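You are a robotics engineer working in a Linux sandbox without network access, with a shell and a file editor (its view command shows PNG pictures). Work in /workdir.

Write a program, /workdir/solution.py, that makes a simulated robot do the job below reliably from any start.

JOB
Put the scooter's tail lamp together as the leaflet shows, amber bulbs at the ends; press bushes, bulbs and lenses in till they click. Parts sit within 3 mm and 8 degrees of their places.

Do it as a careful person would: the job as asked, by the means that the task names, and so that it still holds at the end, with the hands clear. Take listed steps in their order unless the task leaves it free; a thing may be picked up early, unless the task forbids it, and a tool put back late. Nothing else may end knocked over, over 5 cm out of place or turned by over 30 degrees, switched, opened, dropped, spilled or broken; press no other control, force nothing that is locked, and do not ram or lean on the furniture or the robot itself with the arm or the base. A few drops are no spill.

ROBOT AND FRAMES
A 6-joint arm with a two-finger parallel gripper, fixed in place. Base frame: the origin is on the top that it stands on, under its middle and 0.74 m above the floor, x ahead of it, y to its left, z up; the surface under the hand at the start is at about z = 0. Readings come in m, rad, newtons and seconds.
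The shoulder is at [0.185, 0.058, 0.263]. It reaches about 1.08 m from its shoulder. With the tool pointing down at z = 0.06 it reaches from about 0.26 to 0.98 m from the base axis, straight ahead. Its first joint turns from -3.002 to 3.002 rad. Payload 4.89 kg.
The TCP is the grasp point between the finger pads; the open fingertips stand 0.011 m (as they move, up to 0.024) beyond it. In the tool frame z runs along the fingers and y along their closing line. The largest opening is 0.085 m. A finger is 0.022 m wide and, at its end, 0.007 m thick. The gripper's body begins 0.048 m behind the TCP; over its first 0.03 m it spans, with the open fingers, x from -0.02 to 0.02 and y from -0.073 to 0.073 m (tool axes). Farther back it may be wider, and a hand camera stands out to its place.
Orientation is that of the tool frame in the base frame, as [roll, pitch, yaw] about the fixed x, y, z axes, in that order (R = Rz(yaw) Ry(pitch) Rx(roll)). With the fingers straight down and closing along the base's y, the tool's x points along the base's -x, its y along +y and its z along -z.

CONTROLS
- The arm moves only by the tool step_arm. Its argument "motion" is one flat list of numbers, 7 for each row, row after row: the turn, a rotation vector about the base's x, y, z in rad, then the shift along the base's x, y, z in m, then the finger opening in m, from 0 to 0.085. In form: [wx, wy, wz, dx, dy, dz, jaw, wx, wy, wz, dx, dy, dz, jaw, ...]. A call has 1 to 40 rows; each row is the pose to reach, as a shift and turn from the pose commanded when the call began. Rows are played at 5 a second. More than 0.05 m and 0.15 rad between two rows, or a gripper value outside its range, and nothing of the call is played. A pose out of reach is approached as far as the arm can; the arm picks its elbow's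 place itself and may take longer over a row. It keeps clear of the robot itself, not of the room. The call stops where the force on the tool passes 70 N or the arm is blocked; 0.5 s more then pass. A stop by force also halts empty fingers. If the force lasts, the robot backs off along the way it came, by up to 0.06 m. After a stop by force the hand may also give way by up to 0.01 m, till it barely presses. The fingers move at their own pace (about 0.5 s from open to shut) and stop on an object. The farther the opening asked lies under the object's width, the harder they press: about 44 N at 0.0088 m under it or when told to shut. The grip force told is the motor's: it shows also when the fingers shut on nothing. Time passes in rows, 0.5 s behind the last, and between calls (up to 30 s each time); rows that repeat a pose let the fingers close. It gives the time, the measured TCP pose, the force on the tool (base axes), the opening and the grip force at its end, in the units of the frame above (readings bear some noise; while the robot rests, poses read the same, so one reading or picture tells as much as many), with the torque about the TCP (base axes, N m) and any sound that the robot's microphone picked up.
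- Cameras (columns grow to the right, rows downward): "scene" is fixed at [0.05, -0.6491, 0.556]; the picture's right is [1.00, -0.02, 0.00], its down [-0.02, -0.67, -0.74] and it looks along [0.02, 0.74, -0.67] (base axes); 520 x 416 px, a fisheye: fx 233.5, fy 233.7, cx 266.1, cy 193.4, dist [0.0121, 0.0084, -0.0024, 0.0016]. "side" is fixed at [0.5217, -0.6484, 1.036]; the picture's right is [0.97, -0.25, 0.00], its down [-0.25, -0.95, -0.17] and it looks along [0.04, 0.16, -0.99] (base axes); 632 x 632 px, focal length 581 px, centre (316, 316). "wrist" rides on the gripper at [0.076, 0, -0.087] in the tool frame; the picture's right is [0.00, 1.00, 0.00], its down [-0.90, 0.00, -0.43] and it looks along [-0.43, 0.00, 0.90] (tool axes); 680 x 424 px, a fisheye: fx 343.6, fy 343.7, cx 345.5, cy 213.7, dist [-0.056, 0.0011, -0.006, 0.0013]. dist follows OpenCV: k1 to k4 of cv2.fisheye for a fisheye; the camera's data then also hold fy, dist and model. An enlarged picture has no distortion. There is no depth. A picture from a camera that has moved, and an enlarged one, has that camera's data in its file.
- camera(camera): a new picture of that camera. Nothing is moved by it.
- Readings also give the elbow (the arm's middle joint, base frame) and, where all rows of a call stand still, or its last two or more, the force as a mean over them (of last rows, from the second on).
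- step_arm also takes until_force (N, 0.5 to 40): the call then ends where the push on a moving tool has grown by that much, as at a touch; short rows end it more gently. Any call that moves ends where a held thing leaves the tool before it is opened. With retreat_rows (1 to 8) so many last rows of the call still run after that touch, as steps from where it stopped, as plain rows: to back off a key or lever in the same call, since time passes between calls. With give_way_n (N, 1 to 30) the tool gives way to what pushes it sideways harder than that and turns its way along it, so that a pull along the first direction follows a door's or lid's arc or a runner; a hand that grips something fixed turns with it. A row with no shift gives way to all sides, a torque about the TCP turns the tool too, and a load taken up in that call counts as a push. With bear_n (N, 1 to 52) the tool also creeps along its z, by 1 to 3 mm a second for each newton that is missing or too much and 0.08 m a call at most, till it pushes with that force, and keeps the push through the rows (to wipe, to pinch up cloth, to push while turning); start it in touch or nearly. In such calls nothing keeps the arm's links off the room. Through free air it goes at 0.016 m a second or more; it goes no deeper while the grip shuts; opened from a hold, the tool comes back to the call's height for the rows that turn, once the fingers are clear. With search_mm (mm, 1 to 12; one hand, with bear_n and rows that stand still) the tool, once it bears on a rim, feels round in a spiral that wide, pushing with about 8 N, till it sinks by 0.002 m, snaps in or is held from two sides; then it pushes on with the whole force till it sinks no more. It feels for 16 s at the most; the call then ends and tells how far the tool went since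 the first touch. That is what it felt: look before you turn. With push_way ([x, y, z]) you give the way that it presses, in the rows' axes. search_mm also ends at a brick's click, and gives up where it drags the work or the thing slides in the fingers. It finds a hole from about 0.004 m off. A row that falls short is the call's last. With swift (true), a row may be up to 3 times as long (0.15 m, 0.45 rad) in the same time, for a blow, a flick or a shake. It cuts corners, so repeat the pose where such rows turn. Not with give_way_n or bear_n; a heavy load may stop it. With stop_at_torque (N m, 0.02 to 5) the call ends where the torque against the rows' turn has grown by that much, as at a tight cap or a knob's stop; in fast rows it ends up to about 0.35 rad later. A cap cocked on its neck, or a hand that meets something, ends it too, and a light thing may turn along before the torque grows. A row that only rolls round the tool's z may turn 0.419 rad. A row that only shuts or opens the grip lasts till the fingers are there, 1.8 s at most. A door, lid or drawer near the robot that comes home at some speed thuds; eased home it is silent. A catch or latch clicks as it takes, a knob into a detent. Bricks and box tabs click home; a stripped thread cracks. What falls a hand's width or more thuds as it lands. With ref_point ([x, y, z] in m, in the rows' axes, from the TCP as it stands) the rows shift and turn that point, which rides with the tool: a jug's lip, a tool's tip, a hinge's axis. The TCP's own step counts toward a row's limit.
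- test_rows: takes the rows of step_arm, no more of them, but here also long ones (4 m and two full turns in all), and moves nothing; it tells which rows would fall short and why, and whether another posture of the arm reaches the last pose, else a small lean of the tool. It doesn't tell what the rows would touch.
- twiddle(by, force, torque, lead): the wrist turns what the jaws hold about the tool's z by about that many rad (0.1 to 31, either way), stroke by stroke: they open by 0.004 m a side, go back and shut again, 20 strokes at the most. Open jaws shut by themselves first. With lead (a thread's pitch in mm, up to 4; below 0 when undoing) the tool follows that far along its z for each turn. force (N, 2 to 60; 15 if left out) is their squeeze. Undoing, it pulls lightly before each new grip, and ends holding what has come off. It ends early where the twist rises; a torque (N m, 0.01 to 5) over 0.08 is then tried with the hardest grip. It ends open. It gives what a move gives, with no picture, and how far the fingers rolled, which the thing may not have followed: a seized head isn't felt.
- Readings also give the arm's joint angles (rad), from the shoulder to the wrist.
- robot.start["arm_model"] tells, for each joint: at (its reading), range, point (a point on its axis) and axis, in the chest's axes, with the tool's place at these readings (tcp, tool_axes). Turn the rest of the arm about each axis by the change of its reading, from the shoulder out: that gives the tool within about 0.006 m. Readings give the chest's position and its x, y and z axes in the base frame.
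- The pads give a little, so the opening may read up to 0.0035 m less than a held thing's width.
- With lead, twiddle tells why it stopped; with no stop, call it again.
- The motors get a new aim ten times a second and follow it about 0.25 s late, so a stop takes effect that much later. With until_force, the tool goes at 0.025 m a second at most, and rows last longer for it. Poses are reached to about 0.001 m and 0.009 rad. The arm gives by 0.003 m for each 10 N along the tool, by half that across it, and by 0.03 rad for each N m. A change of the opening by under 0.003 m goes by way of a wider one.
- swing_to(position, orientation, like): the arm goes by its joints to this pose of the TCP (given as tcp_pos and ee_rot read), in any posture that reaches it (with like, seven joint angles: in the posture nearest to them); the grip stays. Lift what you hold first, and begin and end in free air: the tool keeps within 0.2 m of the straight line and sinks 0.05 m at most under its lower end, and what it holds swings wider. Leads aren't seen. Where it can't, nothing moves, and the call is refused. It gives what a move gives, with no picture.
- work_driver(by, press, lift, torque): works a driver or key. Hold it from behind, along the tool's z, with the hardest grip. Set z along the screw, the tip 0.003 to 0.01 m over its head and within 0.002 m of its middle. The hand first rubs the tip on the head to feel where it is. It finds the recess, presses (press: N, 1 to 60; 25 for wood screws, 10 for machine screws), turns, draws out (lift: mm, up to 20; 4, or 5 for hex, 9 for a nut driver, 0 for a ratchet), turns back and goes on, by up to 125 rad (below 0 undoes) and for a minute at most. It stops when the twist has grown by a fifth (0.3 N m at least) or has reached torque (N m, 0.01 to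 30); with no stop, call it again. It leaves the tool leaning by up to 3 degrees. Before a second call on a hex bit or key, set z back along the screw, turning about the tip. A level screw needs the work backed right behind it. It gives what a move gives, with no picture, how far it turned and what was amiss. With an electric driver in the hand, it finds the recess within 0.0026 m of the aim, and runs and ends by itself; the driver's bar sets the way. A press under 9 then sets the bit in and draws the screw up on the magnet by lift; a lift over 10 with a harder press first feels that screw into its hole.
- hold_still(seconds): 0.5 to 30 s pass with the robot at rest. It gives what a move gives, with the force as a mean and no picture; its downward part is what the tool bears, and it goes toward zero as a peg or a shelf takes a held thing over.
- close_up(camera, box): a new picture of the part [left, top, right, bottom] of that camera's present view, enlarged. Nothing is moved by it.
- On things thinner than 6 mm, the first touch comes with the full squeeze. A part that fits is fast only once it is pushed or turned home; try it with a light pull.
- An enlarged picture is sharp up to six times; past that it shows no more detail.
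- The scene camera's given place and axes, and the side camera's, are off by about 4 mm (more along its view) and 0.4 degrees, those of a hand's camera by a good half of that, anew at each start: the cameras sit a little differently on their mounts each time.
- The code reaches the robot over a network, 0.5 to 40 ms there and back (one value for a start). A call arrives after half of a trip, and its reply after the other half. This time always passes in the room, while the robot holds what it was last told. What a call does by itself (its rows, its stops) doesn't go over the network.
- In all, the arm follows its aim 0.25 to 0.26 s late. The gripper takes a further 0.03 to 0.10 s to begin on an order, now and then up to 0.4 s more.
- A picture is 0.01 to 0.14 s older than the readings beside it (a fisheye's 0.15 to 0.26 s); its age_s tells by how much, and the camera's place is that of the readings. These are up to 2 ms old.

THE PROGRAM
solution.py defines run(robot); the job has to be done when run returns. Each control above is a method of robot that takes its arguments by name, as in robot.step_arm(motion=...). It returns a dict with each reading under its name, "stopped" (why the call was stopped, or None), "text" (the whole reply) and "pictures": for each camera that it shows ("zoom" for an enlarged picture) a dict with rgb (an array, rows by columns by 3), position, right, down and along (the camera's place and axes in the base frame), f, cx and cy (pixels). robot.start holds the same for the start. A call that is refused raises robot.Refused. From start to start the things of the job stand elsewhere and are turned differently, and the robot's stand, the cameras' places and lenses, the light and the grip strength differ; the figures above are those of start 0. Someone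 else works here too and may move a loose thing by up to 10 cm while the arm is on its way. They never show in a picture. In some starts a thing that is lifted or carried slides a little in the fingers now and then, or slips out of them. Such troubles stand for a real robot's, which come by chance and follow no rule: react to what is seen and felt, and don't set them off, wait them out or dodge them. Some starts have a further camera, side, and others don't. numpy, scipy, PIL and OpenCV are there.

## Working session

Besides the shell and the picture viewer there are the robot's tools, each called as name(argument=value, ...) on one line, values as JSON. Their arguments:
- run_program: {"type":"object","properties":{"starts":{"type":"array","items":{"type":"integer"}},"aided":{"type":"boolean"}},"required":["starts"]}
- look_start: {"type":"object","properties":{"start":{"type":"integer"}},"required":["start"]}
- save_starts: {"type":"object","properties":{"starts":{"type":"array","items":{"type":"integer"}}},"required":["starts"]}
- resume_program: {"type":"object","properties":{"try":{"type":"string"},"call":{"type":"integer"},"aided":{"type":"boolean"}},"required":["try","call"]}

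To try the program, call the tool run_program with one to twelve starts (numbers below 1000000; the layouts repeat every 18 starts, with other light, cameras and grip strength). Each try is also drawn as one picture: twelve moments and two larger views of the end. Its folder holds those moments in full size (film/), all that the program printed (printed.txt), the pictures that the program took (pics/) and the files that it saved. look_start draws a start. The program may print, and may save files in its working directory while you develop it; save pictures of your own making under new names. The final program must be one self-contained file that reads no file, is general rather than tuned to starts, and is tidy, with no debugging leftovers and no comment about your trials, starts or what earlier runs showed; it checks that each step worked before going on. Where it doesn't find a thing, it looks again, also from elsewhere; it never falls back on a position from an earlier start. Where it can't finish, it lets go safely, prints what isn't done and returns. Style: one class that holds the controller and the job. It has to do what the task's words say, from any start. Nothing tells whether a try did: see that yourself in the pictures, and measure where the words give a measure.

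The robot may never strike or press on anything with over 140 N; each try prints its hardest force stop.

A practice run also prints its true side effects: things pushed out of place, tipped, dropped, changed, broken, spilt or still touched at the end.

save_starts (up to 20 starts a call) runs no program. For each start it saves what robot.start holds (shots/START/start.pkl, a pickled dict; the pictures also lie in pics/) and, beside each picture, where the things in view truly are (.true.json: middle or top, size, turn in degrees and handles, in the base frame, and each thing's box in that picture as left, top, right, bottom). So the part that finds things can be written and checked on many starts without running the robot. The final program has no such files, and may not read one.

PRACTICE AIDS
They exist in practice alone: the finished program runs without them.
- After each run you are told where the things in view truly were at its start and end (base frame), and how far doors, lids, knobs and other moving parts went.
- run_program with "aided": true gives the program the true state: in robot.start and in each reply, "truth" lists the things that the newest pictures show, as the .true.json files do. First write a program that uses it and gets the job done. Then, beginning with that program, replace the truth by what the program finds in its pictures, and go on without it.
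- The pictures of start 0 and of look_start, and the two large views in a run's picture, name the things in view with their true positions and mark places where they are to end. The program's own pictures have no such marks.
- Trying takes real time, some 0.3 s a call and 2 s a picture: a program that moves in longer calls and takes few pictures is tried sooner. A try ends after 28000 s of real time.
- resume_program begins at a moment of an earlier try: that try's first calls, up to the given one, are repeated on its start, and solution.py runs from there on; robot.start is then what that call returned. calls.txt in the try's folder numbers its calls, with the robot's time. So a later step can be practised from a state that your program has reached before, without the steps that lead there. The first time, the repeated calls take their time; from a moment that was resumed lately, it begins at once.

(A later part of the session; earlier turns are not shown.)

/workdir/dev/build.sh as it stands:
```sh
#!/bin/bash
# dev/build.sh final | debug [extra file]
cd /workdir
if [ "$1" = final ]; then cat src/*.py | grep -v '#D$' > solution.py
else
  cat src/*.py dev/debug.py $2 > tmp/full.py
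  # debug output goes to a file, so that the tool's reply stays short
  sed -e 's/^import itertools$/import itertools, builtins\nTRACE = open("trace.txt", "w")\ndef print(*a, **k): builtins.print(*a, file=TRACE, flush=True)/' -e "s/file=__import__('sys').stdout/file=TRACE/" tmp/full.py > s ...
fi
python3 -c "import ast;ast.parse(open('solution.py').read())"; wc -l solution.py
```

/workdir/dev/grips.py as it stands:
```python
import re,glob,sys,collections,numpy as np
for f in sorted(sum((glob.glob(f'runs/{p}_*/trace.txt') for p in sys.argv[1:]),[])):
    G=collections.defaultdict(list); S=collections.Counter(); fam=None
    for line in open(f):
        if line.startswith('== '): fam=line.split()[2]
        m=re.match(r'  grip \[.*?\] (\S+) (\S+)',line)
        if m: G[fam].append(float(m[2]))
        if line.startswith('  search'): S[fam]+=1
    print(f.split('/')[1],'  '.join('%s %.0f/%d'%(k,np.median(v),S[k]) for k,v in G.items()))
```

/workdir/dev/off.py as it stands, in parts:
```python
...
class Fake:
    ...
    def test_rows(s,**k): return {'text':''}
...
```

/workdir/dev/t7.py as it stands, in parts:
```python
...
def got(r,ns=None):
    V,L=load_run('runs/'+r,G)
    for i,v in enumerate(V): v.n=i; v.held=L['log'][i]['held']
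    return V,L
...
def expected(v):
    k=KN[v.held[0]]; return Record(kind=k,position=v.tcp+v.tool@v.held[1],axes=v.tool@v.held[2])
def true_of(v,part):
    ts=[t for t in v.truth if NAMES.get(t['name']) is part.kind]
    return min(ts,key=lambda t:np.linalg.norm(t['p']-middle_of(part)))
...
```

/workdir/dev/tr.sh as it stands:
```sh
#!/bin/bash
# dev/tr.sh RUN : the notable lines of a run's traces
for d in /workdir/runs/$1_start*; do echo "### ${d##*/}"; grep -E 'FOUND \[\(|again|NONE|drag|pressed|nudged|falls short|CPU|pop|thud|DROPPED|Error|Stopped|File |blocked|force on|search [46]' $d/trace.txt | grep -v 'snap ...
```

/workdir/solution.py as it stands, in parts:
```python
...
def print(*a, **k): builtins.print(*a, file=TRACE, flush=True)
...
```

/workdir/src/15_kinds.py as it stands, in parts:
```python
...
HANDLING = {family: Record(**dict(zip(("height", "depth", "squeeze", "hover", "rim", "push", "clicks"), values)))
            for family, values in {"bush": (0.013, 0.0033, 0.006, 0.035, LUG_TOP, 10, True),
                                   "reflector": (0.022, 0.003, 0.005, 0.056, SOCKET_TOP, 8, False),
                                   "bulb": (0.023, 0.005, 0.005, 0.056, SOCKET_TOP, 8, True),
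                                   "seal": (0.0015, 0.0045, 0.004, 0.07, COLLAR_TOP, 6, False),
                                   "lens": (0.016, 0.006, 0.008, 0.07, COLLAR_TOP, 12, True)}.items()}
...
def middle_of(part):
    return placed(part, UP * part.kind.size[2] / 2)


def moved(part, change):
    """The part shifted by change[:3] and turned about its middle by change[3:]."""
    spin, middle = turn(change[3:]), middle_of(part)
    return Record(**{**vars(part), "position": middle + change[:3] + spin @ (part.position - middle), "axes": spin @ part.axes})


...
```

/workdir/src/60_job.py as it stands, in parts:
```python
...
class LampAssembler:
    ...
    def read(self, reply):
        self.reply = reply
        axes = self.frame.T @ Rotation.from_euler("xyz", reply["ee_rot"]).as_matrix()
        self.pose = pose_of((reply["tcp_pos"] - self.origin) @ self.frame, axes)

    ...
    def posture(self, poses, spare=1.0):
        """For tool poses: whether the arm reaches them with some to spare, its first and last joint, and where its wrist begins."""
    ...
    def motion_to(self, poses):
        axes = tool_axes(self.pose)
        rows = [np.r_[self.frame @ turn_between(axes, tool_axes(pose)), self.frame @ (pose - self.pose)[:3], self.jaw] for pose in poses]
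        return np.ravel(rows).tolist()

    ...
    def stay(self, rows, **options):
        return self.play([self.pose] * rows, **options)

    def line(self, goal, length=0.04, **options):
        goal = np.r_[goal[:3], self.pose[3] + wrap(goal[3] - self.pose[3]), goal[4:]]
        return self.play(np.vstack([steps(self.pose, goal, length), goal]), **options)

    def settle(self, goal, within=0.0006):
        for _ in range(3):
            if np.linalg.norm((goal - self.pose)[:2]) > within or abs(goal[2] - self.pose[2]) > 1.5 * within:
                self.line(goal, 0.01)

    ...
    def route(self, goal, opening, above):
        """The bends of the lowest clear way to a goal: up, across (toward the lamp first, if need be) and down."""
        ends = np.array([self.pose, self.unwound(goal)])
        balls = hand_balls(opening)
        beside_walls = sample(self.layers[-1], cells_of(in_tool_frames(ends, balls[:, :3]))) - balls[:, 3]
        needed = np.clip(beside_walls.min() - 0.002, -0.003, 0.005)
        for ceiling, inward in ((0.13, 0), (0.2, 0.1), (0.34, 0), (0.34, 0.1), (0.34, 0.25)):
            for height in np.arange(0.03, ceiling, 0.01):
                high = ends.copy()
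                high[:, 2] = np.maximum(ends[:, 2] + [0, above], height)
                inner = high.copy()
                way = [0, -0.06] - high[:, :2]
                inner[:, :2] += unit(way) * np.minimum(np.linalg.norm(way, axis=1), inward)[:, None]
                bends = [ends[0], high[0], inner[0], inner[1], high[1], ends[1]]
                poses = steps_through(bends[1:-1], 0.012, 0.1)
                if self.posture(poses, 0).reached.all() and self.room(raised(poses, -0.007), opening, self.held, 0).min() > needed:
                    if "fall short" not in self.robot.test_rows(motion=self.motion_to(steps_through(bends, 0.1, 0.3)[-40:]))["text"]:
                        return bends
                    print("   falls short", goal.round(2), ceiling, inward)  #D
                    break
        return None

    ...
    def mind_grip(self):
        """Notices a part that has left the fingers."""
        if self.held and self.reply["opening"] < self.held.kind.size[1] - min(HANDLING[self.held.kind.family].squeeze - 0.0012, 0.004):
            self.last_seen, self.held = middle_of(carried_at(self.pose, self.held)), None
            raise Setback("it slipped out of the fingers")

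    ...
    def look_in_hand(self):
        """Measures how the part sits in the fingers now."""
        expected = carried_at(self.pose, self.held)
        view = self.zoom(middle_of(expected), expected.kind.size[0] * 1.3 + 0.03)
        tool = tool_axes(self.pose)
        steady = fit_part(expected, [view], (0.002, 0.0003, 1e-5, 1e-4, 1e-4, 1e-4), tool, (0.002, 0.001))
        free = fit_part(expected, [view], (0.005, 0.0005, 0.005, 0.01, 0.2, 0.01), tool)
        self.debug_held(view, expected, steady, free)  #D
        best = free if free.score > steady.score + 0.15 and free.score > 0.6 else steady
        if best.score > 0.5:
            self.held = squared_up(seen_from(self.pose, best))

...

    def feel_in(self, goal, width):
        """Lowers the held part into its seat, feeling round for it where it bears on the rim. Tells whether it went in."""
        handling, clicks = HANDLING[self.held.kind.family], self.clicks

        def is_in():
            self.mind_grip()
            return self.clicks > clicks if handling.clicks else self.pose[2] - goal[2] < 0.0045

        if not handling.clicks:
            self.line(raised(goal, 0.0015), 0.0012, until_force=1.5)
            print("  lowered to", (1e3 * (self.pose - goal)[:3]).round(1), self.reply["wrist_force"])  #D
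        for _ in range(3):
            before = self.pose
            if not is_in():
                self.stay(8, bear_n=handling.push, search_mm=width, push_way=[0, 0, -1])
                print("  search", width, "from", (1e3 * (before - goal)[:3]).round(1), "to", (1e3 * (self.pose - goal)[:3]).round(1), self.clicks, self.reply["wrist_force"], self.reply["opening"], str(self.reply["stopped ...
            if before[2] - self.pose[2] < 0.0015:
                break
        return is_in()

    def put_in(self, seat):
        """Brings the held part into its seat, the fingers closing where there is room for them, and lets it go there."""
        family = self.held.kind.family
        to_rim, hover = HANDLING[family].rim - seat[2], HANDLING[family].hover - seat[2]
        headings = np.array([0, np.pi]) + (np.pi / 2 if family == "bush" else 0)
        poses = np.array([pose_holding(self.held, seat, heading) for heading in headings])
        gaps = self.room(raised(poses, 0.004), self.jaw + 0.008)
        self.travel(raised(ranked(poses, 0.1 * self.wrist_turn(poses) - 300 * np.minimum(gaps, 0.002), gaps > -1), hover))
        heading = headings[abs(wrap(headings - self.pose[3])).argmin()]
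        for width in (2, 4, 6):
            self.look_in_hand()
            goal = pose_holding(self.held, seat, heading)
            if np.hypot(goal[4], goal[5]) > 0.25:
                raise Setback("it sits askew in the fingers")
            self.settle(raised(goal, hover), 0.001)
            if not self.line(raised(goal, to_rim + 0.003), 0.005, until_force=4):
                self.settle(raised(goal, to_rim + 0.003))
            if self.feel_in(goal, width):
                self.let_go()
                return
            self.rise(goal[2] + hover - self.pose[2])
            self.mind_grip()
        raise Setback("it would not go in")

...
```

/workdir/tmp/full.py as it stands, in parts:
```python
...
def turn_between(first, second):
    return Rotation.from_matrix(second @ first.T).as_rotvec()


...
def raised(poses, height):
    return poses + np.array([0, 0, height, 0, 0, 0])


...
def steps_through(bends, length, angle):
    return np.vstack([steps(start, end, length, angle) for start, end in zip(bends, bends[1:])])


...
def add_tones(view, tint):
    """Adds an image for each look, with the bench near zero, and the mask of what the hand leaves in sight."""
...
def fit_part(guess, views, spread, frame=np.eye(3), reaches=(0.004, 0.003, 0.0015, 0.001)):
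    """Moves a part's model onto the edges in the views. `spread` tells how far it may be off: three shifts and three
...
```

View /workdir/tmp/a.png

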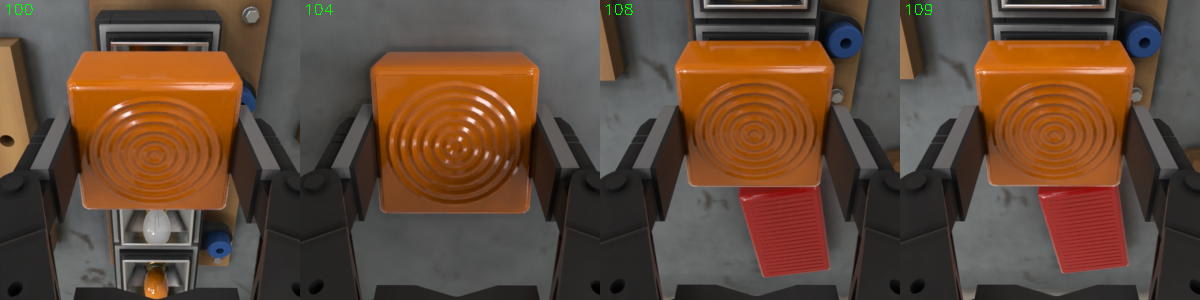

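```bash
cd /workdir; python3 - <<'E'
s=open('src/60_job.py').read()
def rep(a,b):
    global s
    assert s.count(a)==1,(s.count(a),a); s=s.replace(a,b)
rep('''        free = fit_part(expected, [view], (0.005, 0.0005, 0.005, 0.01, 0.2, 0.01), tool)
''','''        slides = [moved(expected, np.r_[tool @ [x, 0, z], 0, 0, 0]) for x in (0, -0.006, 0.006) for z in (0, 0.006, 0.012)]
        fits = [fit_part(guess, [view], (0.005, 0.0005, 0.005, 0.01, 0.2, 0.01), tool) for guess in slides]
        free = max(fits, key=lambda fit: fit.score - 10 * np.linalg.norm(fit.position - expected.position))
''')
a=s.index('    def feel_in(self'); b=s.index('    def put_in(self')
s=s[:a]+'''    def feel_in(self, goal, width):
        """Lowers the held part into its seat, feeling round for it where it bears on the rim. Tells whether it went in."""
        kind, clicks = self.held.kind, self.clicks
        handling = HANDLING[kind.family]
        to_rim = handling.rim - kind.seats[0][2]

        def is_in():
            self.mind_grip()
            return self.clicks > clicks if handling.clicks else self.pose[2] - goal[2] < 0.0045

        if not self.line(raised(goal, to_rim + 0.003), 0.005, until_force=4):
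            self.settle(raised(goal, to_rim + 0.003))
        if not handling.clicks:
            self.line(raised(goal, 0.0015), 0.0012, until_force=1.5)
            print("  lowered to", (1e3 * (self.pose - goal)[:3]).round(1), self.reply["wrist_force"])  #D
        for _ in range(3):
            before = self.pose
            if not is_in():
                self.stay(8, bear_n=handling.push, search_mm=width, push_way=[0, 0, -1])
                print("  search", width, "from", (1e3 * (before - goal)[:3]).round(1), "to", (1e3 * (self.pose - goal)[:3]).round(1), self.clicks, self.reply["wrist_force"], self.reply["opening"], str(self.reply["stopped"])[:30])  #D
            if before[2] - self.pose[2] < 0.0015:
                break
        return is_in() or self.pose[2] - goal[2] < 0.3 * to_rim

'''+s[b:]
rep('''        to_rim, hover = HANDLING[family].rim - seat[2], HANDLING[family].hover - seat[2]
''','''        hover = HANDLING[family].hover - seat[2]
''')
rep('''            if not self.line(raised(goal, to_rim + 0.003), 0.005, until_force=4):
                self.settle(raised(goal, to_rim + 0.003))
            if self.feel_in''','''            if self.feel_in''')
rep('''                    if "fall short" not in self.robot.test_rows(motion=self.motion_to(steps_through(bends, 0.1, 0.3)[-40:]))["text"]:
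                        return bends
                    print("   falls short", goal.round(2), ceiling, inward)  #D
''','''                    tested = self.robot.test_rows(motion=self.motion_to(steps_through(bends, 0.1, 0.3)[-40:]))
                    if "fall short" not in tested["text"]:
                        return bends
                    print("   falls short", goal.round(2), ceiling, inward, self.posture(np.array(bends)).last.round(2), tested["text"][:260])  #D
''')
open('src/60_job.py','w').write(s)
s=open('src/15_kinds.py').read()
rep('"bush": (0.013, 0.0033, 0.006,','"bush": (0.013, 0.0033, 0.008,')
open('src/15_kinds.py','w').write(s)
E
cat > dev/t22.py <<'E'
import sys,re; sys.path.insert(0,'dev')
from t7 import *
# in-hand fits: single start against several
for r in sys.argv[1:]:
    V,L=got(r)
    for v in V:
        if not v.held: continue
        add_tones(v,L['tint']); e=expected(v); T=v.tool
        steady=fit_part(e,[v],(0.002,0.0003,1e-5,1e-4,1e-4,1e-4),T,(0.002,0.001))
        fits=[fit_part(moved(e,np.r_[T@[x,0,z],0,0,0]),[v],(0.005,0.0005,0.005,0.01,0.2,0.01),T) for x in (0,-.006,.006) for z in (0,.006,.012)]
        f=max(fits,key=lambda f:f.score-10*np.linalg.norm(f.position-e.position))
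        use=f.score>steady.score+.15 and f.score>.6; b=f if use else steady
        d=(b.position-e.position)@T*1e3; tr=''
        if v.truth:
            t=true_of(v,e); tr=(middle_of(b)-t['p'])@T*1e3
        if np.linalg.norm(d)>2.5 or b.score<.6 or (len(tr) and np.linalg.norm(tr)>2): print(r,v.n,e.kind.name,'%.2f %.2f %.2f'%(steady.score,fits[0].score,f.score),use,d,np.degrees(turn_between(e.axes,b.axes)@T)[1].round(),'err',tr)
E
OMP_NUM_THREADS=1 python3 dev/t22.py 027_start52 027_start47 $(cd runs; ls -d 02[12]_*) 025_start0
```

```text
027_start52 34 blue bush 0.76 0.94 0.94 True [-2.34 -0.14  2.28] -4.0 err 
027_start52 76 clear bulb 0.41 0.83 0.83 True [ 1.05 -0.11 -2.82] 3.0 err 
027_start52 108 amber lens 0.27 0.39 0.92 True [ 0.34 -0.22 11.85] -0.0 err 
027_start52 109 amber lens 0.28 0.41 0.93 True [ 1.2  -0.16 11.39] 2.0 err 
027_start52 110 amber lens 0.21 0.38 0.38 False [ 0.54 -0.02  0.  ] -0.0 err 
027_start47 33 blue bush 0.77 0.96 0.96 True [-3.11 -0.12  1.9 ] -5.0 err 
027_start47 46 blue bush 0.62 0.93 0.93 True [-0.59 -0.23 -2.85] 1.0 err 
027_start47 47 blue bush 0.67 0.89 0.89 True [-1.72 -0.04 -2.25] -6.0 err 
021_start10 32 blue bush 0.29 0.36 0.43 False [-0.59 -0.06 -0.  ] -0.0 err [-5.03  0.26 -7.05]
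021_start10 86 clear bulb 0.58 0.70 0.70 False [ 0.1  -0.13  0.  ] 0.0 err [-0.41  0.21 -0.04]
021_start17 64 blue bush 0.72 0.92 0.92 True [-2.38  0.37  0.77] -4.0 err [-0.72  0.35  0.32]
021_start17 94 amber bulb 0.65 0.72 0.72 False [-1.6  -0.01 -0.  ] 0.0 err [-1.16 -0.36  2.29]
021_start17 106 square seal 0.58 0.70 0.70 False [1.06 0.07 0.  ] -0.0 err [ 1.58 -0.12  0.3 ]
021_start4 65 amber bulb 0.56 0.66 0.66 False [0.15 0.13 0.  ] -0.0 err [ 0.85 -0.17 -0.15]
021_start4 72 amber bulb 0.54 0.63 0.63 False [-0.96  0.14 -0.  ] 0.0 err [ 0.17 -0.15  0.09]
021_start8 35 blue bush 0.73 0.90 0.90 True [-3.4  -0.28  2.5 ] -4.0 err [-1.75  0.36  2.19]
021_start8 125 red lens 0.32 0.90 0.91 True [-0.27 -0.14  5.6 ] 1.0 err [-0.27  0.43  0.63]
022_start13 32 blue bush 0.77 0.94 0.96 True [-3.19  0.21  3.34] -5.0 err [-2.1   0.22  2.77]
022_start13 90 square seal 0.59 0.73 0.73 False [ 1.08  0.09 -0.  ] -0.0 err [0.93 0.02 0.73]
022_start14 41 square reflector 0.69 0.84 0.84 True [-2.74 -0.05  2.53] -3.0 err [-1.76  0.41  2.8 ]
022_start14 59 amber bulb 0.68 0.72 0.72 False [-1.39 -0.13 -0.  ] 0.0 err [-0.99  0.48  1.95]
022_start14 63 amber bulb 0.51 0.56 0.56 False [-0.44 -0.13  0.  ] -0.0 err [-0.2  -0.2   1.05]
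022_start15 30 blue bush 0.73 0.90 0.90 True [-2.81 -0.26  0.87] -5.0 err [-1.45  0.21  0.95]
022_start15 34 blue bush 0.85 0.94 0.94 False [-1.03 -0.15 -0.  ] -0.0 err [-1.6   0.13  2.23]
022_start15 60 amber bulb 0.51 0.62 0.62 False [-0.46  0.14 -0.  ] 0.0 err [ 0.01 -0.44  1.04]
022_start15 100 amber lens 0.31 0.88 0.90 True [-0.28  0.05  6.34] 1.0 err [-0.42 -0.17  1.9 ]
022_start5 68 blue bush 0.79 0.95 0.95 True [-1.26 -0.07  0.86] 6.0 err [-1.53 -0.71  1.82]
022_start5 80 square reflector 0.57 0.61 0.61 False [-0.2  -0.02  0.  ] 0.0 err [ 1.02 -0.91  0.28]
022_start9 31 blue bush 0.79 0.94 0.95 True [-2.61  0.2   1.61] -5.0 err [-2.41 -0.29  2.29]
022_start9 85 square seal 0.52 0.62 0.62 False [ 0.8  -0.08 -0.  ] -0.0 err [-0.15  0.    1.3 ]
```

```bash
cd /workdir; sed -i 's/free.score > steady.score + 0.15 and/free.score > steady.score + 0.21 and/' src/60_job.py; dev/build.sh debug
```

```text
1566 solution.py
```

run_program(starts=[36,37,38,40,44,27,28,30,31,32])

```text
start 36: the program ran to its end; ended at 656 s after 577 calls; force stops 0; side effects: none; picture: runs/028_start36/film.png
truly, at the start (base frame, m): square reflector middle [0.46, -0.466, 0.012], turned -14.0 degrees; square grey seal middle [0.505, -0.057, 0.011], turned -14.0 degrees; long reflector middle [0.393, -0.214, 0.012], turned -109.0 degrees; long grey seal middle [0.68, -0.22, 0.011], turned -36.0 degrees; square reflector middle [0.351, -0.344, 0.012], turned 4.0 degrees; square grey seal middle [0.554, -0.139, 0.011], turned -43.0 degrees; amber lens middle [0.683, -0.668, 0.014], turned -165.0 degrees; amber flasher bulb middle [0.496, -0.203, 0.017], turned -151.0 degrees; red lens middle [0.739, -0.507, 0.014], turned -34.0 degrees; clear stop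 bulb middle [0.625, -0.426, 0.017], turned -146.0 degrees; clear stop bulb middle [0.443, -0.293, 0.017], turned -49.0 degrees; amber lens middle [0.562, -0.583, 0.014], turned -76.0 degrees; amber flasher bulb middle [0.542, -0.429, 0.023], turned -50.0 degrees; blue mounting bush middle [0.805, -0.318, 0.009], turned 121.0 degrees; blue mounting bush middle [0.822, -0.498, 0.009], turned -174.0 degrees
truly, at the end (base frame, m): square reflector middle [0.557, -0.277, 0.032], turned 135.0 degrees; square grey seal middle [0.672, -0.391, 0.036], turned -45.0 degrees; long reflector middle [0.614, -0.334, 0.032], turned -45.0 degrees; long grey seal middle [0.614, -0.334, 0.036], turned -45.0 degrees; square reflector middle [0.671, -0.391, 0.032], turned 45.0 degrees; square grey seal middle [0.557, -0.276, 0.035], turned -45.0 degrees; amber lens middle [0.671, -0.391, 0.051], turned 135.0 degrees; amber flasher bulb middle [0.556, -0.276, 0.04], turned -151.0 degrees; red lens middle [0.614, -0.334, 0.051], turned -45.0 degrees; clear stop bulb middle [0.6, -0.32, 0.04], turned 139.0 degrees; clear stop bulb middle [0.628, -0.348, 0.04], turned -34.0 degrees; amber lens middle [0.556, -0.276, 0.051], turned -135.0 degrees; amber flasher bulb middle [0.671, -0.391, 0.04], turned -34.0 degrees; blue mounting bush middle [0.691, -0.344, 0.024], turned 91.0 degrees; blue mounting bush middle [0.603, -0.257, 0.024], turned 169.0 degrees; bulb holder block middle [0.526, -0.41, 0.009], turned -50.0 degrees

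start 37: the program ran to its end; ended at 784 s after 694 calls; force stops 0; side effects: none; picture: runs/028_start37/film.png
truly, at the start (base frame, m): square reflector middle [0.287, -0.229, 0.012], turned -104.0 degrees; square grey seal middle [0.526, -0.082, 0.011], turned -73.0 degrees; long reflector middle [0.455, -0.192, 0.012], turned 137.0 degrees; long grey seal middle [0.708, -0.246, 0.011], turned -50.0 degrees; square reflector middle [0.431, -0.273, 0.012], turned 120.0 degrees; square grey seal middle [0.608, -0.172, 0.011], turned -45.0 degrees; amber lens middle [0.634, -0.632, 0.014], turned -48.0 degrees; amber flasher bulb middle [0.537, -0.459, 0.017], turned 155.0 degrees; red lens middle [0.806, -0.517, 0.014], turned -49.0 degrees; clear stop bulb middle [0.691, -0.534, 0.017], turned 61.0 degrees; clear stop bulb middle [0.449, -0.389, 0.017], turned 162.0 degrees; amber lens middle [0.757, -0.599, 0.014], turned -16.0 degrees; amber flasher bulb middle [0.658, -0.573, 0.017], turned -76.0 degrees; blue mounting bush middle [0.864, -0.487, 0.009], turned -35.0 degrees; blue mounting bush middle [0.596, -0.526, 0.009], turned 79.0 degrees; seal rest middle [0.526, -0.082, 0.005], turned -73.0 degrees
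truly, at the end (base frame, m): square reflector middle [0.706, -0.427, 0.032], turned -44.0 degrees; square grey seal middle [0.707, -0.426, 0.036], turned -45.0 degrees; long reflector middle [0.649, -0.369, 0.032], turned 135.0 degrees; long grey seal middle [0.65, -0.369, 0.036], turned -45.0 degrees; square reflector middle [0.592, -0.312, 0.032], turned 45.0 degrees; square grey seal middle [0.592, -0.312, 0.036], turned -45.0 degrees; amber lens middle [0.706, -0.426, 0.051], turned -45.0 degrees; amber flasher bulb middle [0.592, -0.312, 0.04], turned 159.0 degrees; red lens middle [0.649, -0.369, 0.051], turned -45.0 degrees; clear stop bulb middle [0.635, -0.355, 0.04], turned 106.0 degrees; clear stop bulb middle [0.663, -0.383, 0.04], turned 176.0 degrees; amber lens middle [0.592, -0.312, 0.051], turned -135.0 degrees; amber flasher bulb middle [0.706, -0.426, 0.04], turned -32.0 degrees; blue mounting bush middle [0.726, -0.38, 0.024], turned -15.0 degrees; blue mounting bush middle [0.639, -0.292, 0.024], turned 109.0 degrees; bulb holder block middle [0.578, -0.44, 0.009], turned -45.0 degrees

start 38: the program ran to its end; ended at 761 s after 699 calls; force stops 0; side effects: none; picture: runs/028_start38/film.png
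truly, at the start (base frame, m): square reflector middle [0.47, -0.273, 0.012], turned 45.0 degrees; square grey seal middle [0.544, -0.074, 0.011], turned -63.0 degrees; long reflector middle [0.389, -0.46, 0.012], turned -133.0 degrees; long grey seal middle [0.751, -0.229, 0.011], turned -46.0 degrees; square reflector middle [0.369, -0.25, 0.012], turned 135.0 degrees; square grey seal middle [0.626, -0.149, 0.011], turned -16.0 degrees; amber lens middle [0.511, -0.476, 0.014], turned 59.0 degrees; amber flasher bulb middle [0.661, -0.418, 0.023], turned -48.0 degrees; red lens middle [0.897, -0.502, 0.014], turned -45.0 degrees; clear stop bulb middle [0.735, -0.555, 0.017], turned 151.0 degrees; clear stop bulb middle [0.558, -0.371, 0.017], turned 75.0 degrees; amber lens middle [0.737, -0.638, 0.014], turned 128.0 degrees; amber flasher bulb middle [0.694, -0.455, 0.023], turned -48.0 degrees; blue mounting bush middle [0.806, -0.519, 0.009], turned -119.0 degrees; blue mounting bush middle [0.987, -0.443, 0.009], turned -66.0 degrees; red pole washer middle [0.355, -0.11, 0.019], turned -45.0 degrees
truly, at the end (base frame, m): square reflector middle [0.628, -0.277, 0.032], turned -45.0 degrees; square grey seal middle [0.742, -0.39, 0.036], turned -45.0 degrees; long reflector middle [0.684, -0.333, 0.032], turned -45.0 degrees; long grey seal middle [0.685, -0.334, 0.036], turned -45.0 degrees; square reflector middle [0.742, -0.39, 0.032], turned 135.0 degrees; square grey seal middle [0.627, -0.276, 0.036], turned -45.0 degrees; amber lens middle [0.627, -0.276, 0.051], turned 45.0 degrees; amber flasher bulb middle [0.627, -0.276, 0.04], turned -33.0 degrees; red lens middle [0.685, -0.333, 0.051], turned -45.0 degrees; clear stop bulb middle [0.67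, -0.319, 0.04], turned 76.0 degrees; clear stop bulb middle [0.699, -0.348, 0.04], turned 90.0 degrees; amber lens middle [0.742, -0.391, 0.051], turned 45.0 degrees; amber flasher bulb middle [0.742, -0.391, 0.04], turned -32.0 degrees; blue mounting bush middle [0.674, -0.256, 0.024], turned -60.0 degrees; blue mounting bush middle [0.762, -0.344, 0.024], turned -37.0 degrees; bulb holder block middle [0.677, -0.436, 0.009], turned -48.0 degrees

start 40: the program ran to its end; ended at 701 s after 606 calls; force stops 0; side effects: none; picture: runs/028_start40/film.png
truly, at the start (base frame, m): square reflector middle [0.452, -0.371, 0.012], turned -29.0 degrees; square grey seal middle [0.518, -0.106, 0.011], turned -76.0 degrees; long reflector middle [0.423, -0.239, 0.012], turned 95.0 degrees; long grey seal middle [0.698, -0.254, 0.011], turned -42.0 degrees; square reflector middle [0.634, 0.029, 0.012], turned 77.0 degrees; square grey seal middle [0.633, -0.183, 0.011], turned -47.0 degrees; amber lens middle [0.693, -0.543, 0.014], turned 53.0 degrees; amber flasher bulb middle [0.583, -0.417, 0.023], turned -50.0 degrees; red lens middle [0.813, -0.484, 0.014], turned -139.0 degrees; clear stop bulb middle [0.452, -0.553, 0.017], turned 57.0 degrees; clear stop bulb middle [0.506, -0.478, 0.017], turned -141.0 degrees; amber lens middle [0.756, -0.634, 0.014], turned -66.0 degrees; amber flasher bulb middle [0.548, -0.46, 0.017], turned -130.0 degrees; blue mounting bush middle [0.757, -0.317, 0.009], turned 41.0 degrees; blue mounting bush middle [0.809, -0.322, 0.009], turned 137.0 degrees; red pole washer middle [0.32, -0.146, 0.019], turned -45.0 degrees
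truly, at the end (base frame, m): square reflector middle [0.592, -0.312, 0.032], turned 135.0 degrees; square grey seal middle [0.707, -0.426, 0.036], turned -45.0 degrees; long reflector middle [0.649, -0.369, 0.032], turned 135.0 degrees; long grey seal middle [0.65, -0.369, 0.036], turned -45.0 degrees; square reflector middle [0.707, -0.427, 0.032], turned 45.0 degrees; square grey seal middle [0.592, -0.312, 0.036], turned -45.0 degrees; amber lens middle [0.592, -0.312, 0.051], turned 45.0 degrees; amber flasher bulb middle [0.592, -0.312, 0.04], turned -49.0 degrees; red lens middle [0.649, -0.369, 0.051], turned -45.0 degrees; clear stop bulb middle [0.663, -0.383, 0.04], turned 103.0 degrees; clear stop bulb middle [0.635, -0.355, 0.04], turned -126.0 degrees; amber lens middle [0.706, -0.426, 0.051], turned 135.0 degrees; amber flasher bulb middle [0.706, -0.426, 0.04], turned -117.0 degrees; blue mounting bush middle [0.639, -0.292, 0.024], turned 84.0 degrees; blue mounting bush middle [0.726, -0.38, 0.024], turned 122.0 degrees; bulb holder block middle [0.599, -0.436, 0.009], turned -50.0 degrees

start 44: the program ran to its end; ended at 717 s after 668 calls; force stops 0; side effects: none; picture: runs/028_start44/film.png
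truly, at the start (base frame, m): square reflector middle [0.514, -0.154, 0.012], turned 26.0 degrees; square grey seal middle [0.562, 0.015, 0.011], turned -63.0 degrees; long reflector middle [0.42, -0.334, 0.012], turned -14.0 degrees; long grey seal middle [0.76, -0.159, 0.011], turned -48.0 degrees; square reflector middle [0.437, -0.085, 0.012], turned 149.0 degrees; square grey seal middle [0.636, -0.055, 0.011], turned -59.0 degrees; amber lens middle [0.615, -0.495, 0.014], turned -13.0 degrees; amber flasher bulb middle [0.494, -0.371, 0.017], turned -52.0 degrees; red lens middle [0.854, -0.402, 0.014], turned -141.0 degrees; clear stop bulb middle [0.767, -0.433, 0.017], turned -102.0 degrees; clear stop bulb middle [0.588, -0.279, 0.023], turned -48.0 degrees; amber lens middle [0.774, -0.561, 0.014], turned -32.0 degrees; amber flasher bulb middle [0.537, -0.388, 0.017], turned -179.0 degrees; blue mounting bush middle [0.962, -0.365, 0.009], turned -21.0 degrees; blue mounting bush middle [0.812, -0.223, 0.009], turned -12.0 degrees; red pole washer middle [0.355, -0.039, 0.019], turned -45.0 degrees
truly, at the end (base frame, m): square reflector middle [0.627, -0.205, 0.032], turned -46.0 degrees; square grey seal middle [0.741, -0.32, 0.036], turned -45.0 degrees; long reflector middle [0.685, -0.263, 0.032], turned -45.0 degrees; long grey seal middle [0.684, -0.262, 0.036], turned -45.0 degrees; square reflector middle [0.741, -0.32, 0.032], turned 135.0 degrees; square grey seal middle [0.628, -0.206, 0.036], turned -45.0 degrees; amber lens middle [0.627, -0.206, 0.051], turned -45.0 degrees; amber flasher bulb middle [0.742, -0.32, 0.04], turned -21.0 degrees; red lens middle [0.685, -0.263, 0.051], turned -45.0 degrees; clear stop bulb middle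 [0.67, -0.249, 0.04], turned -57.0 degrees; clear stop bulb middle [0.699, -0.277, 0.04], turned -33.0 degrees; amber lens middle [0.742, -0.32, 0.051], turned -45.0 degrees; amber flasher bulb middle [0.627, -0.206, 0.04], turned -165.0 degrees; blue mounting bush middle [0.674, -0.186, 0.024], turned 53.0 degrees; blue mounting bush middle [0.762, -0.273, 0.024], turned -27.0 degrees; bulb holder block middle [0.638, -0.335, 0.009], turned -48.0 degrees

start 27: the program ran to its end; ended at 814 s after 709 calls; force stops 0; side effects: none; picture: runs/028_start27/film.png
truly, at the start (base frame, m): square reflector middle [0.511, 0.08, 0.012], turned 42.0 degrees; square grey seal middle [0.57, 0.35, 0.011], turned -23.0 degrees; long reflector middle [0.616, 0.13, 0.012], turned -168.0 degrees; long grey seal middle [0.804, 0.361, 0.011], turned 0.0 degrees; square reflector middle [0.588, 0.25, 0.012], turned 102.0 degrees; square grey seal middle [0.705, 0.376, 0.011], turned -8.0 degrees; amber lens middle [0.942, 0.061, 0.014], turned 17.0 degrees; amber flasher bulb middle [0.769, 0.058, 0.017], turned -22.0 degrees; red lens middle [1.065, 0.248, 0.014], turned 163.0 degrees; clear stop bulb middle [0.949, 0.146, 0.017], turned 65.0 degrees; clear stop bulb middle [0.727, 0.035, 0.017], turned 46.0 degrees; amber lens middle [1.07, 0.132, 0.014], turned 87.0 degrees; amber flasher bulb middle [0.816, 0.06, 0.017], turned 99.0 degrees; blue mounting bush middle [1.002, 0.161, 0.009], turned -160.0 degrees; blue mounting bush middle [1.058, 0.028, 0.009], turned -175.0 degrees; red pole washer middle [0.429, 0.173, 0.019], turned 0.0 degrees
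truly, at the end (base frame, m): square reflector middle [0.901, 0.248, 0.032], turned 90.0 degrees; square grey seal middle [0.901, 0.248, 0.036], turned 0.0 degrees; long reflector middle [0.82, 0.248, 0.032], turned -180.0 degrees; long grey seal middle [0.82, 0.248, 0.036], turned 0.0 degrees; square reflector middle [0.739, 0.248, 0.032], turned 0.0 degrees; square grey seal middle [0.739, 0.248, 0.036], turned 0.0 degrees; amber lens middle [0.739, 0.248, 0.051], turned -90.0 degrees; amber flasher bulb middle [0.901, 0.248, 0.04], turned -7.0 degrees; red lens middle [0.82, 0.248, 0.051], turned -180.0 degrees; clear stop bulb middle [0.8, 0.248, 0.04], turned -26.0 degrees; clear stop bulb middle [0.84, 0.248, 0.04], turned 91.0 degrees; amber lens middle [0.901, 0.248, 0.051], turned 90.0 degrees; amber flasher bulb middle [0.739, 0.248, 0.04], turned 129.0 degrees; blue mounting bush middle [0.882, 0.295, 0.024], turned -116.0 degrees; blue mounting bush middle [0.758, 0.295, 0.024], turned -56.0 degrees; bulb holder block middle [0.82, 0.148, 0.009], turned 0.0 degrees

start 28: the program ran to its end; ended at 757 s after 661 calls; force stops 0; side effects: none; picture: runs/028_start28/film.png
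truly, at the start (base frame, m): square reflector middle [0.495, -0.263, 0.012], turned -64.0 degrees; square grey seal middle [0.491, -0.073, 0.011], turned -46.0 degrees; long reflector middle [0.554, -0.172, 0.012], turned 4.0 degrees; long grey seal middle [0.74, -0.206, 0.011], turned -42.0 degrees; square reflector middle [0.564, 0.034, 0.012], turned 13.0 degrees; square grey seal middle [0.662, -0.141, 0.011], turned -51.0 degrees; amber lens middle [0.836, -0.323, 0.014], turned -56.0 degrees; amber flasher bulb middle [0.471, -0.354, 0.017], turned -170.0 degrees; red lens middle [0.842, -0.514, 0.014], turned -8.0 degrees; clear stop bulb middle [0.596, -0.537, 0.017], turned -45.0 degrees; clear stop bulb middle [0.473, -0.472, 0.017], turned -156.0 degrees; amber lens middle [0.75, -0.645, 0.014], turned 120.0 degrees; amber flasher bulb middle [0.55, -0.405, 0.017], turned 157.0 degrees; blue mounting bush middle [0.874, -0.608, 0.009], turned -136.0 degrees; blue mounting bush middle [0.594, -0.476, 0.009], turned -117.0 degrees; yellow locking pin middle [0.419, -0.047, 0.017], turned -45.0 degrees
truly, at the end (base frame, m): square reflector middle [0.627, -0.276, 0.032], turned -135.0 degrees; square grey seal middle [0.627, -0.276, 0.036], turned -45.0 degrees; long reflector middle [0.684, -0.333, 0.032], turned -45.0 degrees; long grey seal middle [0.74, -0.206, 0.011], turned -42.0 degrees; square reflector middle [0.742, -0.391, 0.032], turned -45.0 degrees; square grey seal middle [0.544, -0.192, 0.002], turned -45.0 degrees; amber lens middle [0.836, -0.323, 0.014], turned -56.0 degrees; amber flasher bulb middle [0.742, -0.391, 0.04], turned -156.0 degrees; red lens middle [0.842, -0.514, 0.014], turned -8.0 degrees; clear stop bulb middle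 [0.67, -0.319, 0.04], turned 30.0 degrees; clear stop bulb middle [0.699, -0.348, 0.04], turned -126.0 degrees; amber lens middle [0.75, -0.645, 0.014], turned 120.0 degrees; amber flasher bulb middle [0.627, -0.276, 0.04], turned 171.0 degrees; blue mounting bush middle [0.762, -0.344, 0.024], turned -91.0 degrees; blue mounting bush middle [0.674, -0.256, 0.024], turned -177.0 degrees; bulb holder block middle [0.614, -0.404, 0.009], turned -45.0 degrees

start 30: the program ran to its end; ended at 728 s after 624 calls; force stops 0; side effects: none; picture: runs/028_start30/film.png
truly, at the start (base frame, m): square reflector middle [0.357, -0.252, 0.012], turned -164.0 degrees; square grey seal middle [0.46, -0.058, 0.011], turned -43.0 degrees; long reflector middle [0.251, -0.217, 0.012], turned 118.0 degrees; long grey seal middle [0.654, -0.189, 0.011], turned -49.0 degrees; square reflector middle [0.424, -0.462, 0.012], turned -179.0 degrees; square grey seal middle [0.542, -0.113, 0.011], turned -68.0 degrees; amber lens middle [0.733, -0.458, 0.014], turned 101.0 degrees; amber flasher bulb middle [0.49, -0.351, 0.023], turned -45.0 degrees; red lens middle [0.889, -0.416, 0.014], turned 33.0 degrees; clear stop bulb middle [0.506, -0.444, 0.017], turned 13.0 degrees; clear stop bulb middle [0.385, -0.349, 0.017], turned 163.0 degrees; amber lens middle [0.648, -0.515, 0.014], turned -84.0 degrees; amber flasher bulb middle [0.525, -0.387, 0.023], turned -45.0 degrees; blue mounting bush middle [0.475, -0.277, 0.009], turned -179.0 degrees; blue mounting bush middle [0.71, -0.295, 0.009], turned -15.0 degrees
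truly, at the end (base frame, m): square reflector middle [0.636, -0.355, 0.032], turned -135.0 degrees; square grey seal middle [0.636, -0.356, 0.035], turned -45.0 degrees; long reflector middle [0.578, -0.298, 0.032], turned 135.0 degrees; long grey seal middle [0.579, -0.298, 0.036], turned -45.0 degrees; square reflector middle [0.521, -0.241, 0.032], turned -45.0 degrees; square grey seal middle [0.521, -0.241, 0.035], turned -45.0 degrees; amber lens middle [0.521, -0.241, 0.051], turned 135.0 degrees; amber flasher bulb middle [0.521, -0.241, 0.04], turned -30.0 degrees; red lens middle [0.578, -0.298, 0.051], turned -45.0 degrees; clear stop bulb middle [0.564, -0.284, 0.04], turned 28.0 degrees; clear stop bulb middle [0.593, -0.313, 0.04], turned 176.0 degrees; amber lens middle [0.636, -0.356, 0.051], turned -45.0 degrees; amber flasher bulb middle [0.636, -0.356, 0.04], turned -30.0 degrees; blue mounting bush middle [0.655, -0.309, 0.024], turned -180.0 degrees; blue mounting bush middle [0.568, -0.221, 0.024], turned -44.0 degrees; bulb holder block middle [0.508, -0.369, 0.009], turned -45.0 degrees

start 31: the program ran to its end; ended at 751 s after 995 calls; force stops 0; side effects: none; picture: runs/028_start31/film.png
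truly, at the start (base frame, m): square reflector middle [0.377, -0.076, 0.012], turned -150.0 degrees; square grey seal middle [0.53, 0.002, 0.011], turned -46.0 degrees; long reflector middle [0.427, -0.181, 0.012], turned 8.0 degrees; long grey seal middle [0.681, -0.156, 0.011], turned -43.0 degrees; square reflector middle [0.288, -0.121, 0.012], turned -148.0 degrees; square grey seal middle [0.58, -0.074, 0.011], turned -57.0 degrees; amber lens middle [0.604, -0.49, 0.014], turned 101.0 degrees; amber flasher bulb middle [0.526, -0.316, 0.023], turned -45.0 degrees; red lens middle [0.779, -0.451, 0.014], turned -31.0 degrees; clear stop bulb middle [0.612, -0.331, 0.017], turned -150.0 degrees; clear stop bulb middle [0.434, -0.303, 0.017], turned -99.0 degrees; amber lens middle [0.516, -0.428, 0.014], turned 74.0 degrees; amber flasher bulb middle [0.541, -0.267, 0.017], turned -36.0 degrees; blue mounting bush middle [0.631, -0.641, 0.009], turned -98.0 degrees; blue mounting bush middle [0.717, -0.5, 0.009], turned 26.0 degrees; bulb holder block middle [0.543, -0.334, 0.009], turned -45.0 degrees
truly, at the end (base frame, m): square reflector middle [0.557, -0.205, 0.032], turned -134.0 degrees; square grey seal middle [0.53, 0.002, 0.011], turned -46.0 degrees; long reflector middle [0.427, -0.181, 0.012], turned 8.0 degrees; long grey seal middle [0.681, -0.156, 0.011], turned -43.0 degrees; square reflector middle [0.288, -0.121, 0.012], turned -148.0 degrees; square grey seal middle [0.58, -0.074, 0.011], turned -57.0 degrees; amber lens middle [0.604, -0.49, 0.014], turned 101.0 degrees; amber flasher bulb middle [0.526, -0.316, 0.023], turned -45.0 degrees; red lens middle [0.779, -0.451, 0.014], turned -31.0 degrees; clear stop bulb middle [0.612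, -0.331, 0.017], turned -150.0 degrees; clear stop bulb middle [0.434, -0.303, 0.017], turned -99.0 degrees; amber lens middle [0.516, -0.428, 0.014], turned 74.0 degrees; amber flasher bulb middle [0.541, -0.267, 0.017], turned -36.0 degrees; blue mounting bush middle [0.603, -0.186, 0.024], turned -160.0 degrees; blue mounting bush middle [0.691, -0.273, 0.024], turned 72.0 degrees; bulb holder block middle [0.543, -0.334, 0.009], turned -45.0 degrees

start 32: the program ran to its end; ended at 645 s after 570 calls; force stops 0; side effects: none; picture: runs/028_start32/film.png
truly, at the start (base frame, m): square reflector middle [0.468, -0.418, 0.012], turned -35.0 degrees; square grey seal middle [0.477, -0.101, 0.011], turned -51.0 degrees; long reflector middle [0.413, -0.271, 0.012], turned 58.0 degrees; long grey seal middle [0.686, -0.222, 0.011], turned -45.0 degrees; square reflector middle [0.382, -0.169, 0.012], turned -147.0 degrees; square grey seal middle [0.558, -0.15, 0.011], turned -53.0 degrees; amber lens middle [0.746, -0.567, 0.014], turned -73.0 degrees; amber flasher bulb middle [0.545, -0.489, 0.017], turned -99.0 degrees; red lens middle [0.835, -0.504, 0.014], turned 174.0 degrees; clear stop bulb middle [0.686, -0.605, 0.017], turned -71.0 degrees; clear stop bulb middle [0.49, -0.351, 0.023], turned -45.0 degrees; amber lens middle [0.623, -0.656, 0.014], turned -45.0 degrees; amber flasher bulb middle [0.635, -0.429, 0.017], turned 125.0 degrees; blue mounting bush middle [0.561, -0.358, 0.009], turned 174.0 degrees; blue mounting bush middle [0.74, -0.303, 0.009], turned 84.0 degrees; bulb holder block middle [0.543, -0.404, 0.009], turned -45.0 degrees
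truly, at the end (base frame, m): square reflector middle [0.557, -0.276, 0.032], turned -135.0 degrees; square grey seal middle [0.671, -0.39, 0.036], turned -45.0 degrees; long reflector middle [0.613, -0.334, 0.032], turned 135.0 degrees; long grey seal middle [0.614, -0.334, 0.036], turned -45.0 degrees; square reflector middle [0.671, -0.391, 0.032], turned -135.0 degrees; square grey seal middle [0.557, -0.276, 0.036], turned -45.0 degrees; amber lens middle [0.556, -0.276, 0.051], turned 45.0 degrees; amber flasher bulb middle [0.671, -0.391, 0.04], turned -84.0 degrees; red lens middle [0.614, -0.334, 0.051], turned 135.0 degrees; clear stop bulb middle [0.628, -0.348, 0.04], turned -145.0 degrees; clear stop bulb middle [0.6, -0.32, 0.04], turned -30.0 degrees; amber lens middle [0.671, -0.391, 0.051], turned -135.0 degrees; amber flasher bulb middle [0.556, -0.276, 0.04], turned 34.0 degrees; blue mounting bush middle [0.691, -0.344, 0.024], turned -7.0 degrees; blue mounting bush middle [0.603, -0.257, 0.024], turned -5.0 degrees; bulb holder block middle [0.543, -0.404, 0.009], turned -45.0 degrees
```

```bash
cd /workdir; dev/tr.sh 028 330 10 | grep -v '^FOUND'; python3 dev/grips.py 028
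```

```text
### 028_start27
  drag [ 0.234 -0.004  0.066  0.262  0.5    0.   ] [-0.052 -0.03   0.   ]
CPU 58 s, 454 moves, 122 pictures
### 028_start28
  search 4 from [ 0.2 -0.6  6.6] to [ 0.8 -0.6  4.8] 6 [-0.7, 0.6, 1.2] 0.0592 stopped in row 8: it sank and 
  search 4 from [ 0.8 -0.6  4.8] to [ 0.3 -0.1  4.8] 6 [1.0, 0.9, 0.7] 0.0592 stopped in row 8: it sank and 
  search 6 from [ 0.5 -0.1  4.8] to [ 1.4 -0.4  4.7] 6 [1.0, 1.2, 0.6] 0.0592 stopped in row 8: it sank and 
square seal: it would not go in; trying again
   examined NONE [88, 89]
  nudged [-2.2  0.2 -0. ] [ -2.   -0.5 -22.4] [-1.2, 0.0, 3.6]
   falls short [ 0.26  0.14  0.2   3.67 -0.44  0.  ] 0.34 0.25 [-1.95 -1.95 -1.98  2.67  2.83  2.83] would fall short: row 15, 16, 17, 18, 19, 20, 21, 22, 23, 24 (row 15: joint 6 at its end (1 is at the shoulder); short by 0.002 m and 2.025 rad; another posture of the arm reaches the last pose)
   examined NONE [116, 117]
   examined NONE [118, 119]
### 028_start30
  nudged [-2.7  0.3 -0. ] [ -2.   -0.1 -21.7] [-0.5, 0.3, 2.3]
  nudged [-3.4  0.1 -0. ] [ -4.1   0.8 -21.9] [-1.2, 0.5, 3.0]
  drag [0.297 0.135 0.065 0.    0.25  0.   ] [-0.016 -0.058  0.   ]
  drag [0.287 0.086 0.066 0.524 0.25  0.   ] [-0.03  -0.052  0.   ]
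CPU 61 s, 398 moves, 107 pictures
### 028_start31
   falls short [-0.31 -0.06  0.09  4.45 -0.44  0.  ] 0.13 0 [1.75 1.75 1.75 1.4  1.4  1.4 ] would fall short: row 6, 7, 8 (row 6: the arm would meet the robot's body; short by 0.025 m and 0.035 rad; no clear posture reaches the last pose from here; it does with the tool turned by [0.209, 0.122, 0.105] rad about the base axes)
   falls short [-0.31 -0.06  0.09  4.45 -0.44  0.  ] 0.2 0.1 [1.75 1.75 1.62 1.55 1.4  1.4 ] would fall short: row 6, 7 (row 6: the arm would meet the robot's body; short by 0.028 m and 0.0 rad; no clear posture reaches the last pose from here; it does with the tool turned by [0.209, 0.122, 0.105] rad about the base axes)
   falls short [-0.31 -0.06  0.09  4.45 -0.44  0.  ] 0.34 0 [1.75 1.75 1.75 1.4  1.4  1.4 ] would fall short: row 6, 7, 8 (row 6: the arm would meet the robot's body; short by 0.025 m and 0.035 rad; no clear posture reaches the last pose from here; it does with the tool turned by [0.209, 0.122, 0.105] rad about the base axes)
   falls short [-0.31 -0.06  0.09  4.45 -0.44  0.  ] 0.34 0.1 [1.75 1.75 1.62 1.55 1.4  1.4 ] would fall short: row 6, 7 (row 6: the arm would meet the robot's body; short by 0.028 m and 0.0 rad; no clear posture reaches the last pose from here; it does with the tool turned by [0.209, 0.122, 0.105] rad about the base axes)
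   falls short [-0.31 -0.06  0.09  4.45 -0.44  0.  ] 0.34 0.25 [1.75 1.75 1.59 1.65 1.4  1.4 ] would fall short: row 8, 9 (row 8: the arm would meet the robot's body; short by 0.027 m and 0.0 rad; no clear posture reaches the last pose from here; it does with the tool turned by [0.209, 0.122, 0.105] rad about the base axes)
   falls short [-0.34 -0.13  0.1   6.02  0.01  0.  ] 0.13 0 [0.15 0.15 0.15 0.   0.   0.  ] would fall short: row 4, 5, 6 (row 4: the arm would meet the robot's body; short by 0.006 m and 0.087 rad; no clear posture reaches the last pose from here; it does with the tool turned by [-0.14, 0.227, 0.0] rad about the base axes)
   falls short [-0.34 -0.13  0.1   6.02  0.01  0.  ] 0.2 0.1 [0.15 0.15 0.27 0.14 0.   0.  ] would fall short: row 5, 6 (row 5: the arm would meet the robot's body; short by 0.02 m and 0.0 rad; no clear posture reaches the last pose from here; it does with the tool turned by [-0.14, 0.227, 0.0] rad about the base axes)
   falls short [-0.34 -0.13  0.1   6.02  0.01  0.  ] 0.34 0 [0.15 0.15 0.15 0.   0.   0.  ] would fall short: row 4, 5, 6 (row 4: the arm would meet the robot's body; short by 0.006 m and 0.087 rad; no clear posture reaches the last pose from here; it does with the tool turned by [-0.14, 0.227, 0.0] rad about the base axes)
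   falls short [-0.34 -0.13  0.1   6.02  0.01  0.  ] 0.34 0.1 [0.15 0.15 0.27 0.14 0.   0.  ] would fall short: row 5, 6 (row 5: the arm would meet the robot's body; short by 0.02 m and 0.0 rad; no clear posture reaches the last pose from here; it does with the tool turned by [-0.14, 0.227, 0.0] rad about the base axes)
### 028_start32
CPU 60 s, 346 moves, 107 pictures
### 028_start36
CPU 59 s, 362 moves, 103 pictures
### 028_start37
      2 long reflector: it slipped out of the fingers; trying again
CPU 66 s, 443 moves, 119 pictures
### 028_start38
  drag [-0.121 -0.286  0.063  4.712  0.5    0.   ] [-0.039  0.01   0.   ]
CPU 63 s, 441 moves, 123 pictures
### 028_start40
   falls short [-0.16 -0.32  0.2   0.52 -0.45  0.  ] 0.2 0.1 [ 2.67  2.67  2.83 -0.73 -0.88 -0.88] would fall short: row 14, 15, 16, 17 (row 14: joint 6 at its end (1 is at the shoulder); short by 0.002 m and 2.601 rad; another posture of the arm reaches the last pose)
   falls short [-0.16 -0.32  0.2   0.52 -0.45  0.  ] 0.34 0.1 [ 2.67  2.67  2.83 -0.73 -0.88 -0.88] would fall short: row 14, 15, 16, 17 (row 14: joint 6 at its end (1 is at the shoulder); short by 0.002 m and 2.601 rad; another posture of the arm reaches the last pose)
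CPU 60 s, 380 moves, 107 pictures
### 028_start44
CPU 63 s, 422 moves, 119 pictures
028_start27 bush 20/2  reflector 13/3  bulb 13/4  seal 11/1  lens 22/3
028_start28 bush 27/2  reflector 18/3  bulb 15/4  seal 15/5
028_start30 bush 28/2  reflector 19/2  bulb 19/4  seal 15/3  lens 39/3
028_start31 bush 26/2  reflector 19/1
028_start32 bush 30/2  reflector 20/1  bulb 20/4  seal 16/0  lens 32/3
028_start36 bush 17/2  reflector 13/3  bulb 13/4  seal 12/2  lens 21/3
028_start37 bush 23/2  reflector 18/3  bulb 19/4  seal 18/2  lens 30/3
028_start38 bush 30/2  reflector 24/2  bulb 22/4  seal 19/1  lens 40/3
028_start40 bush 20/2  reflector 16/3  bulb 16/4  seal 15/3  lens 27/3
028_start44 bush 34/2  reflector 26/3  bulb 26/4  seal 24/1  lens 42/3
```

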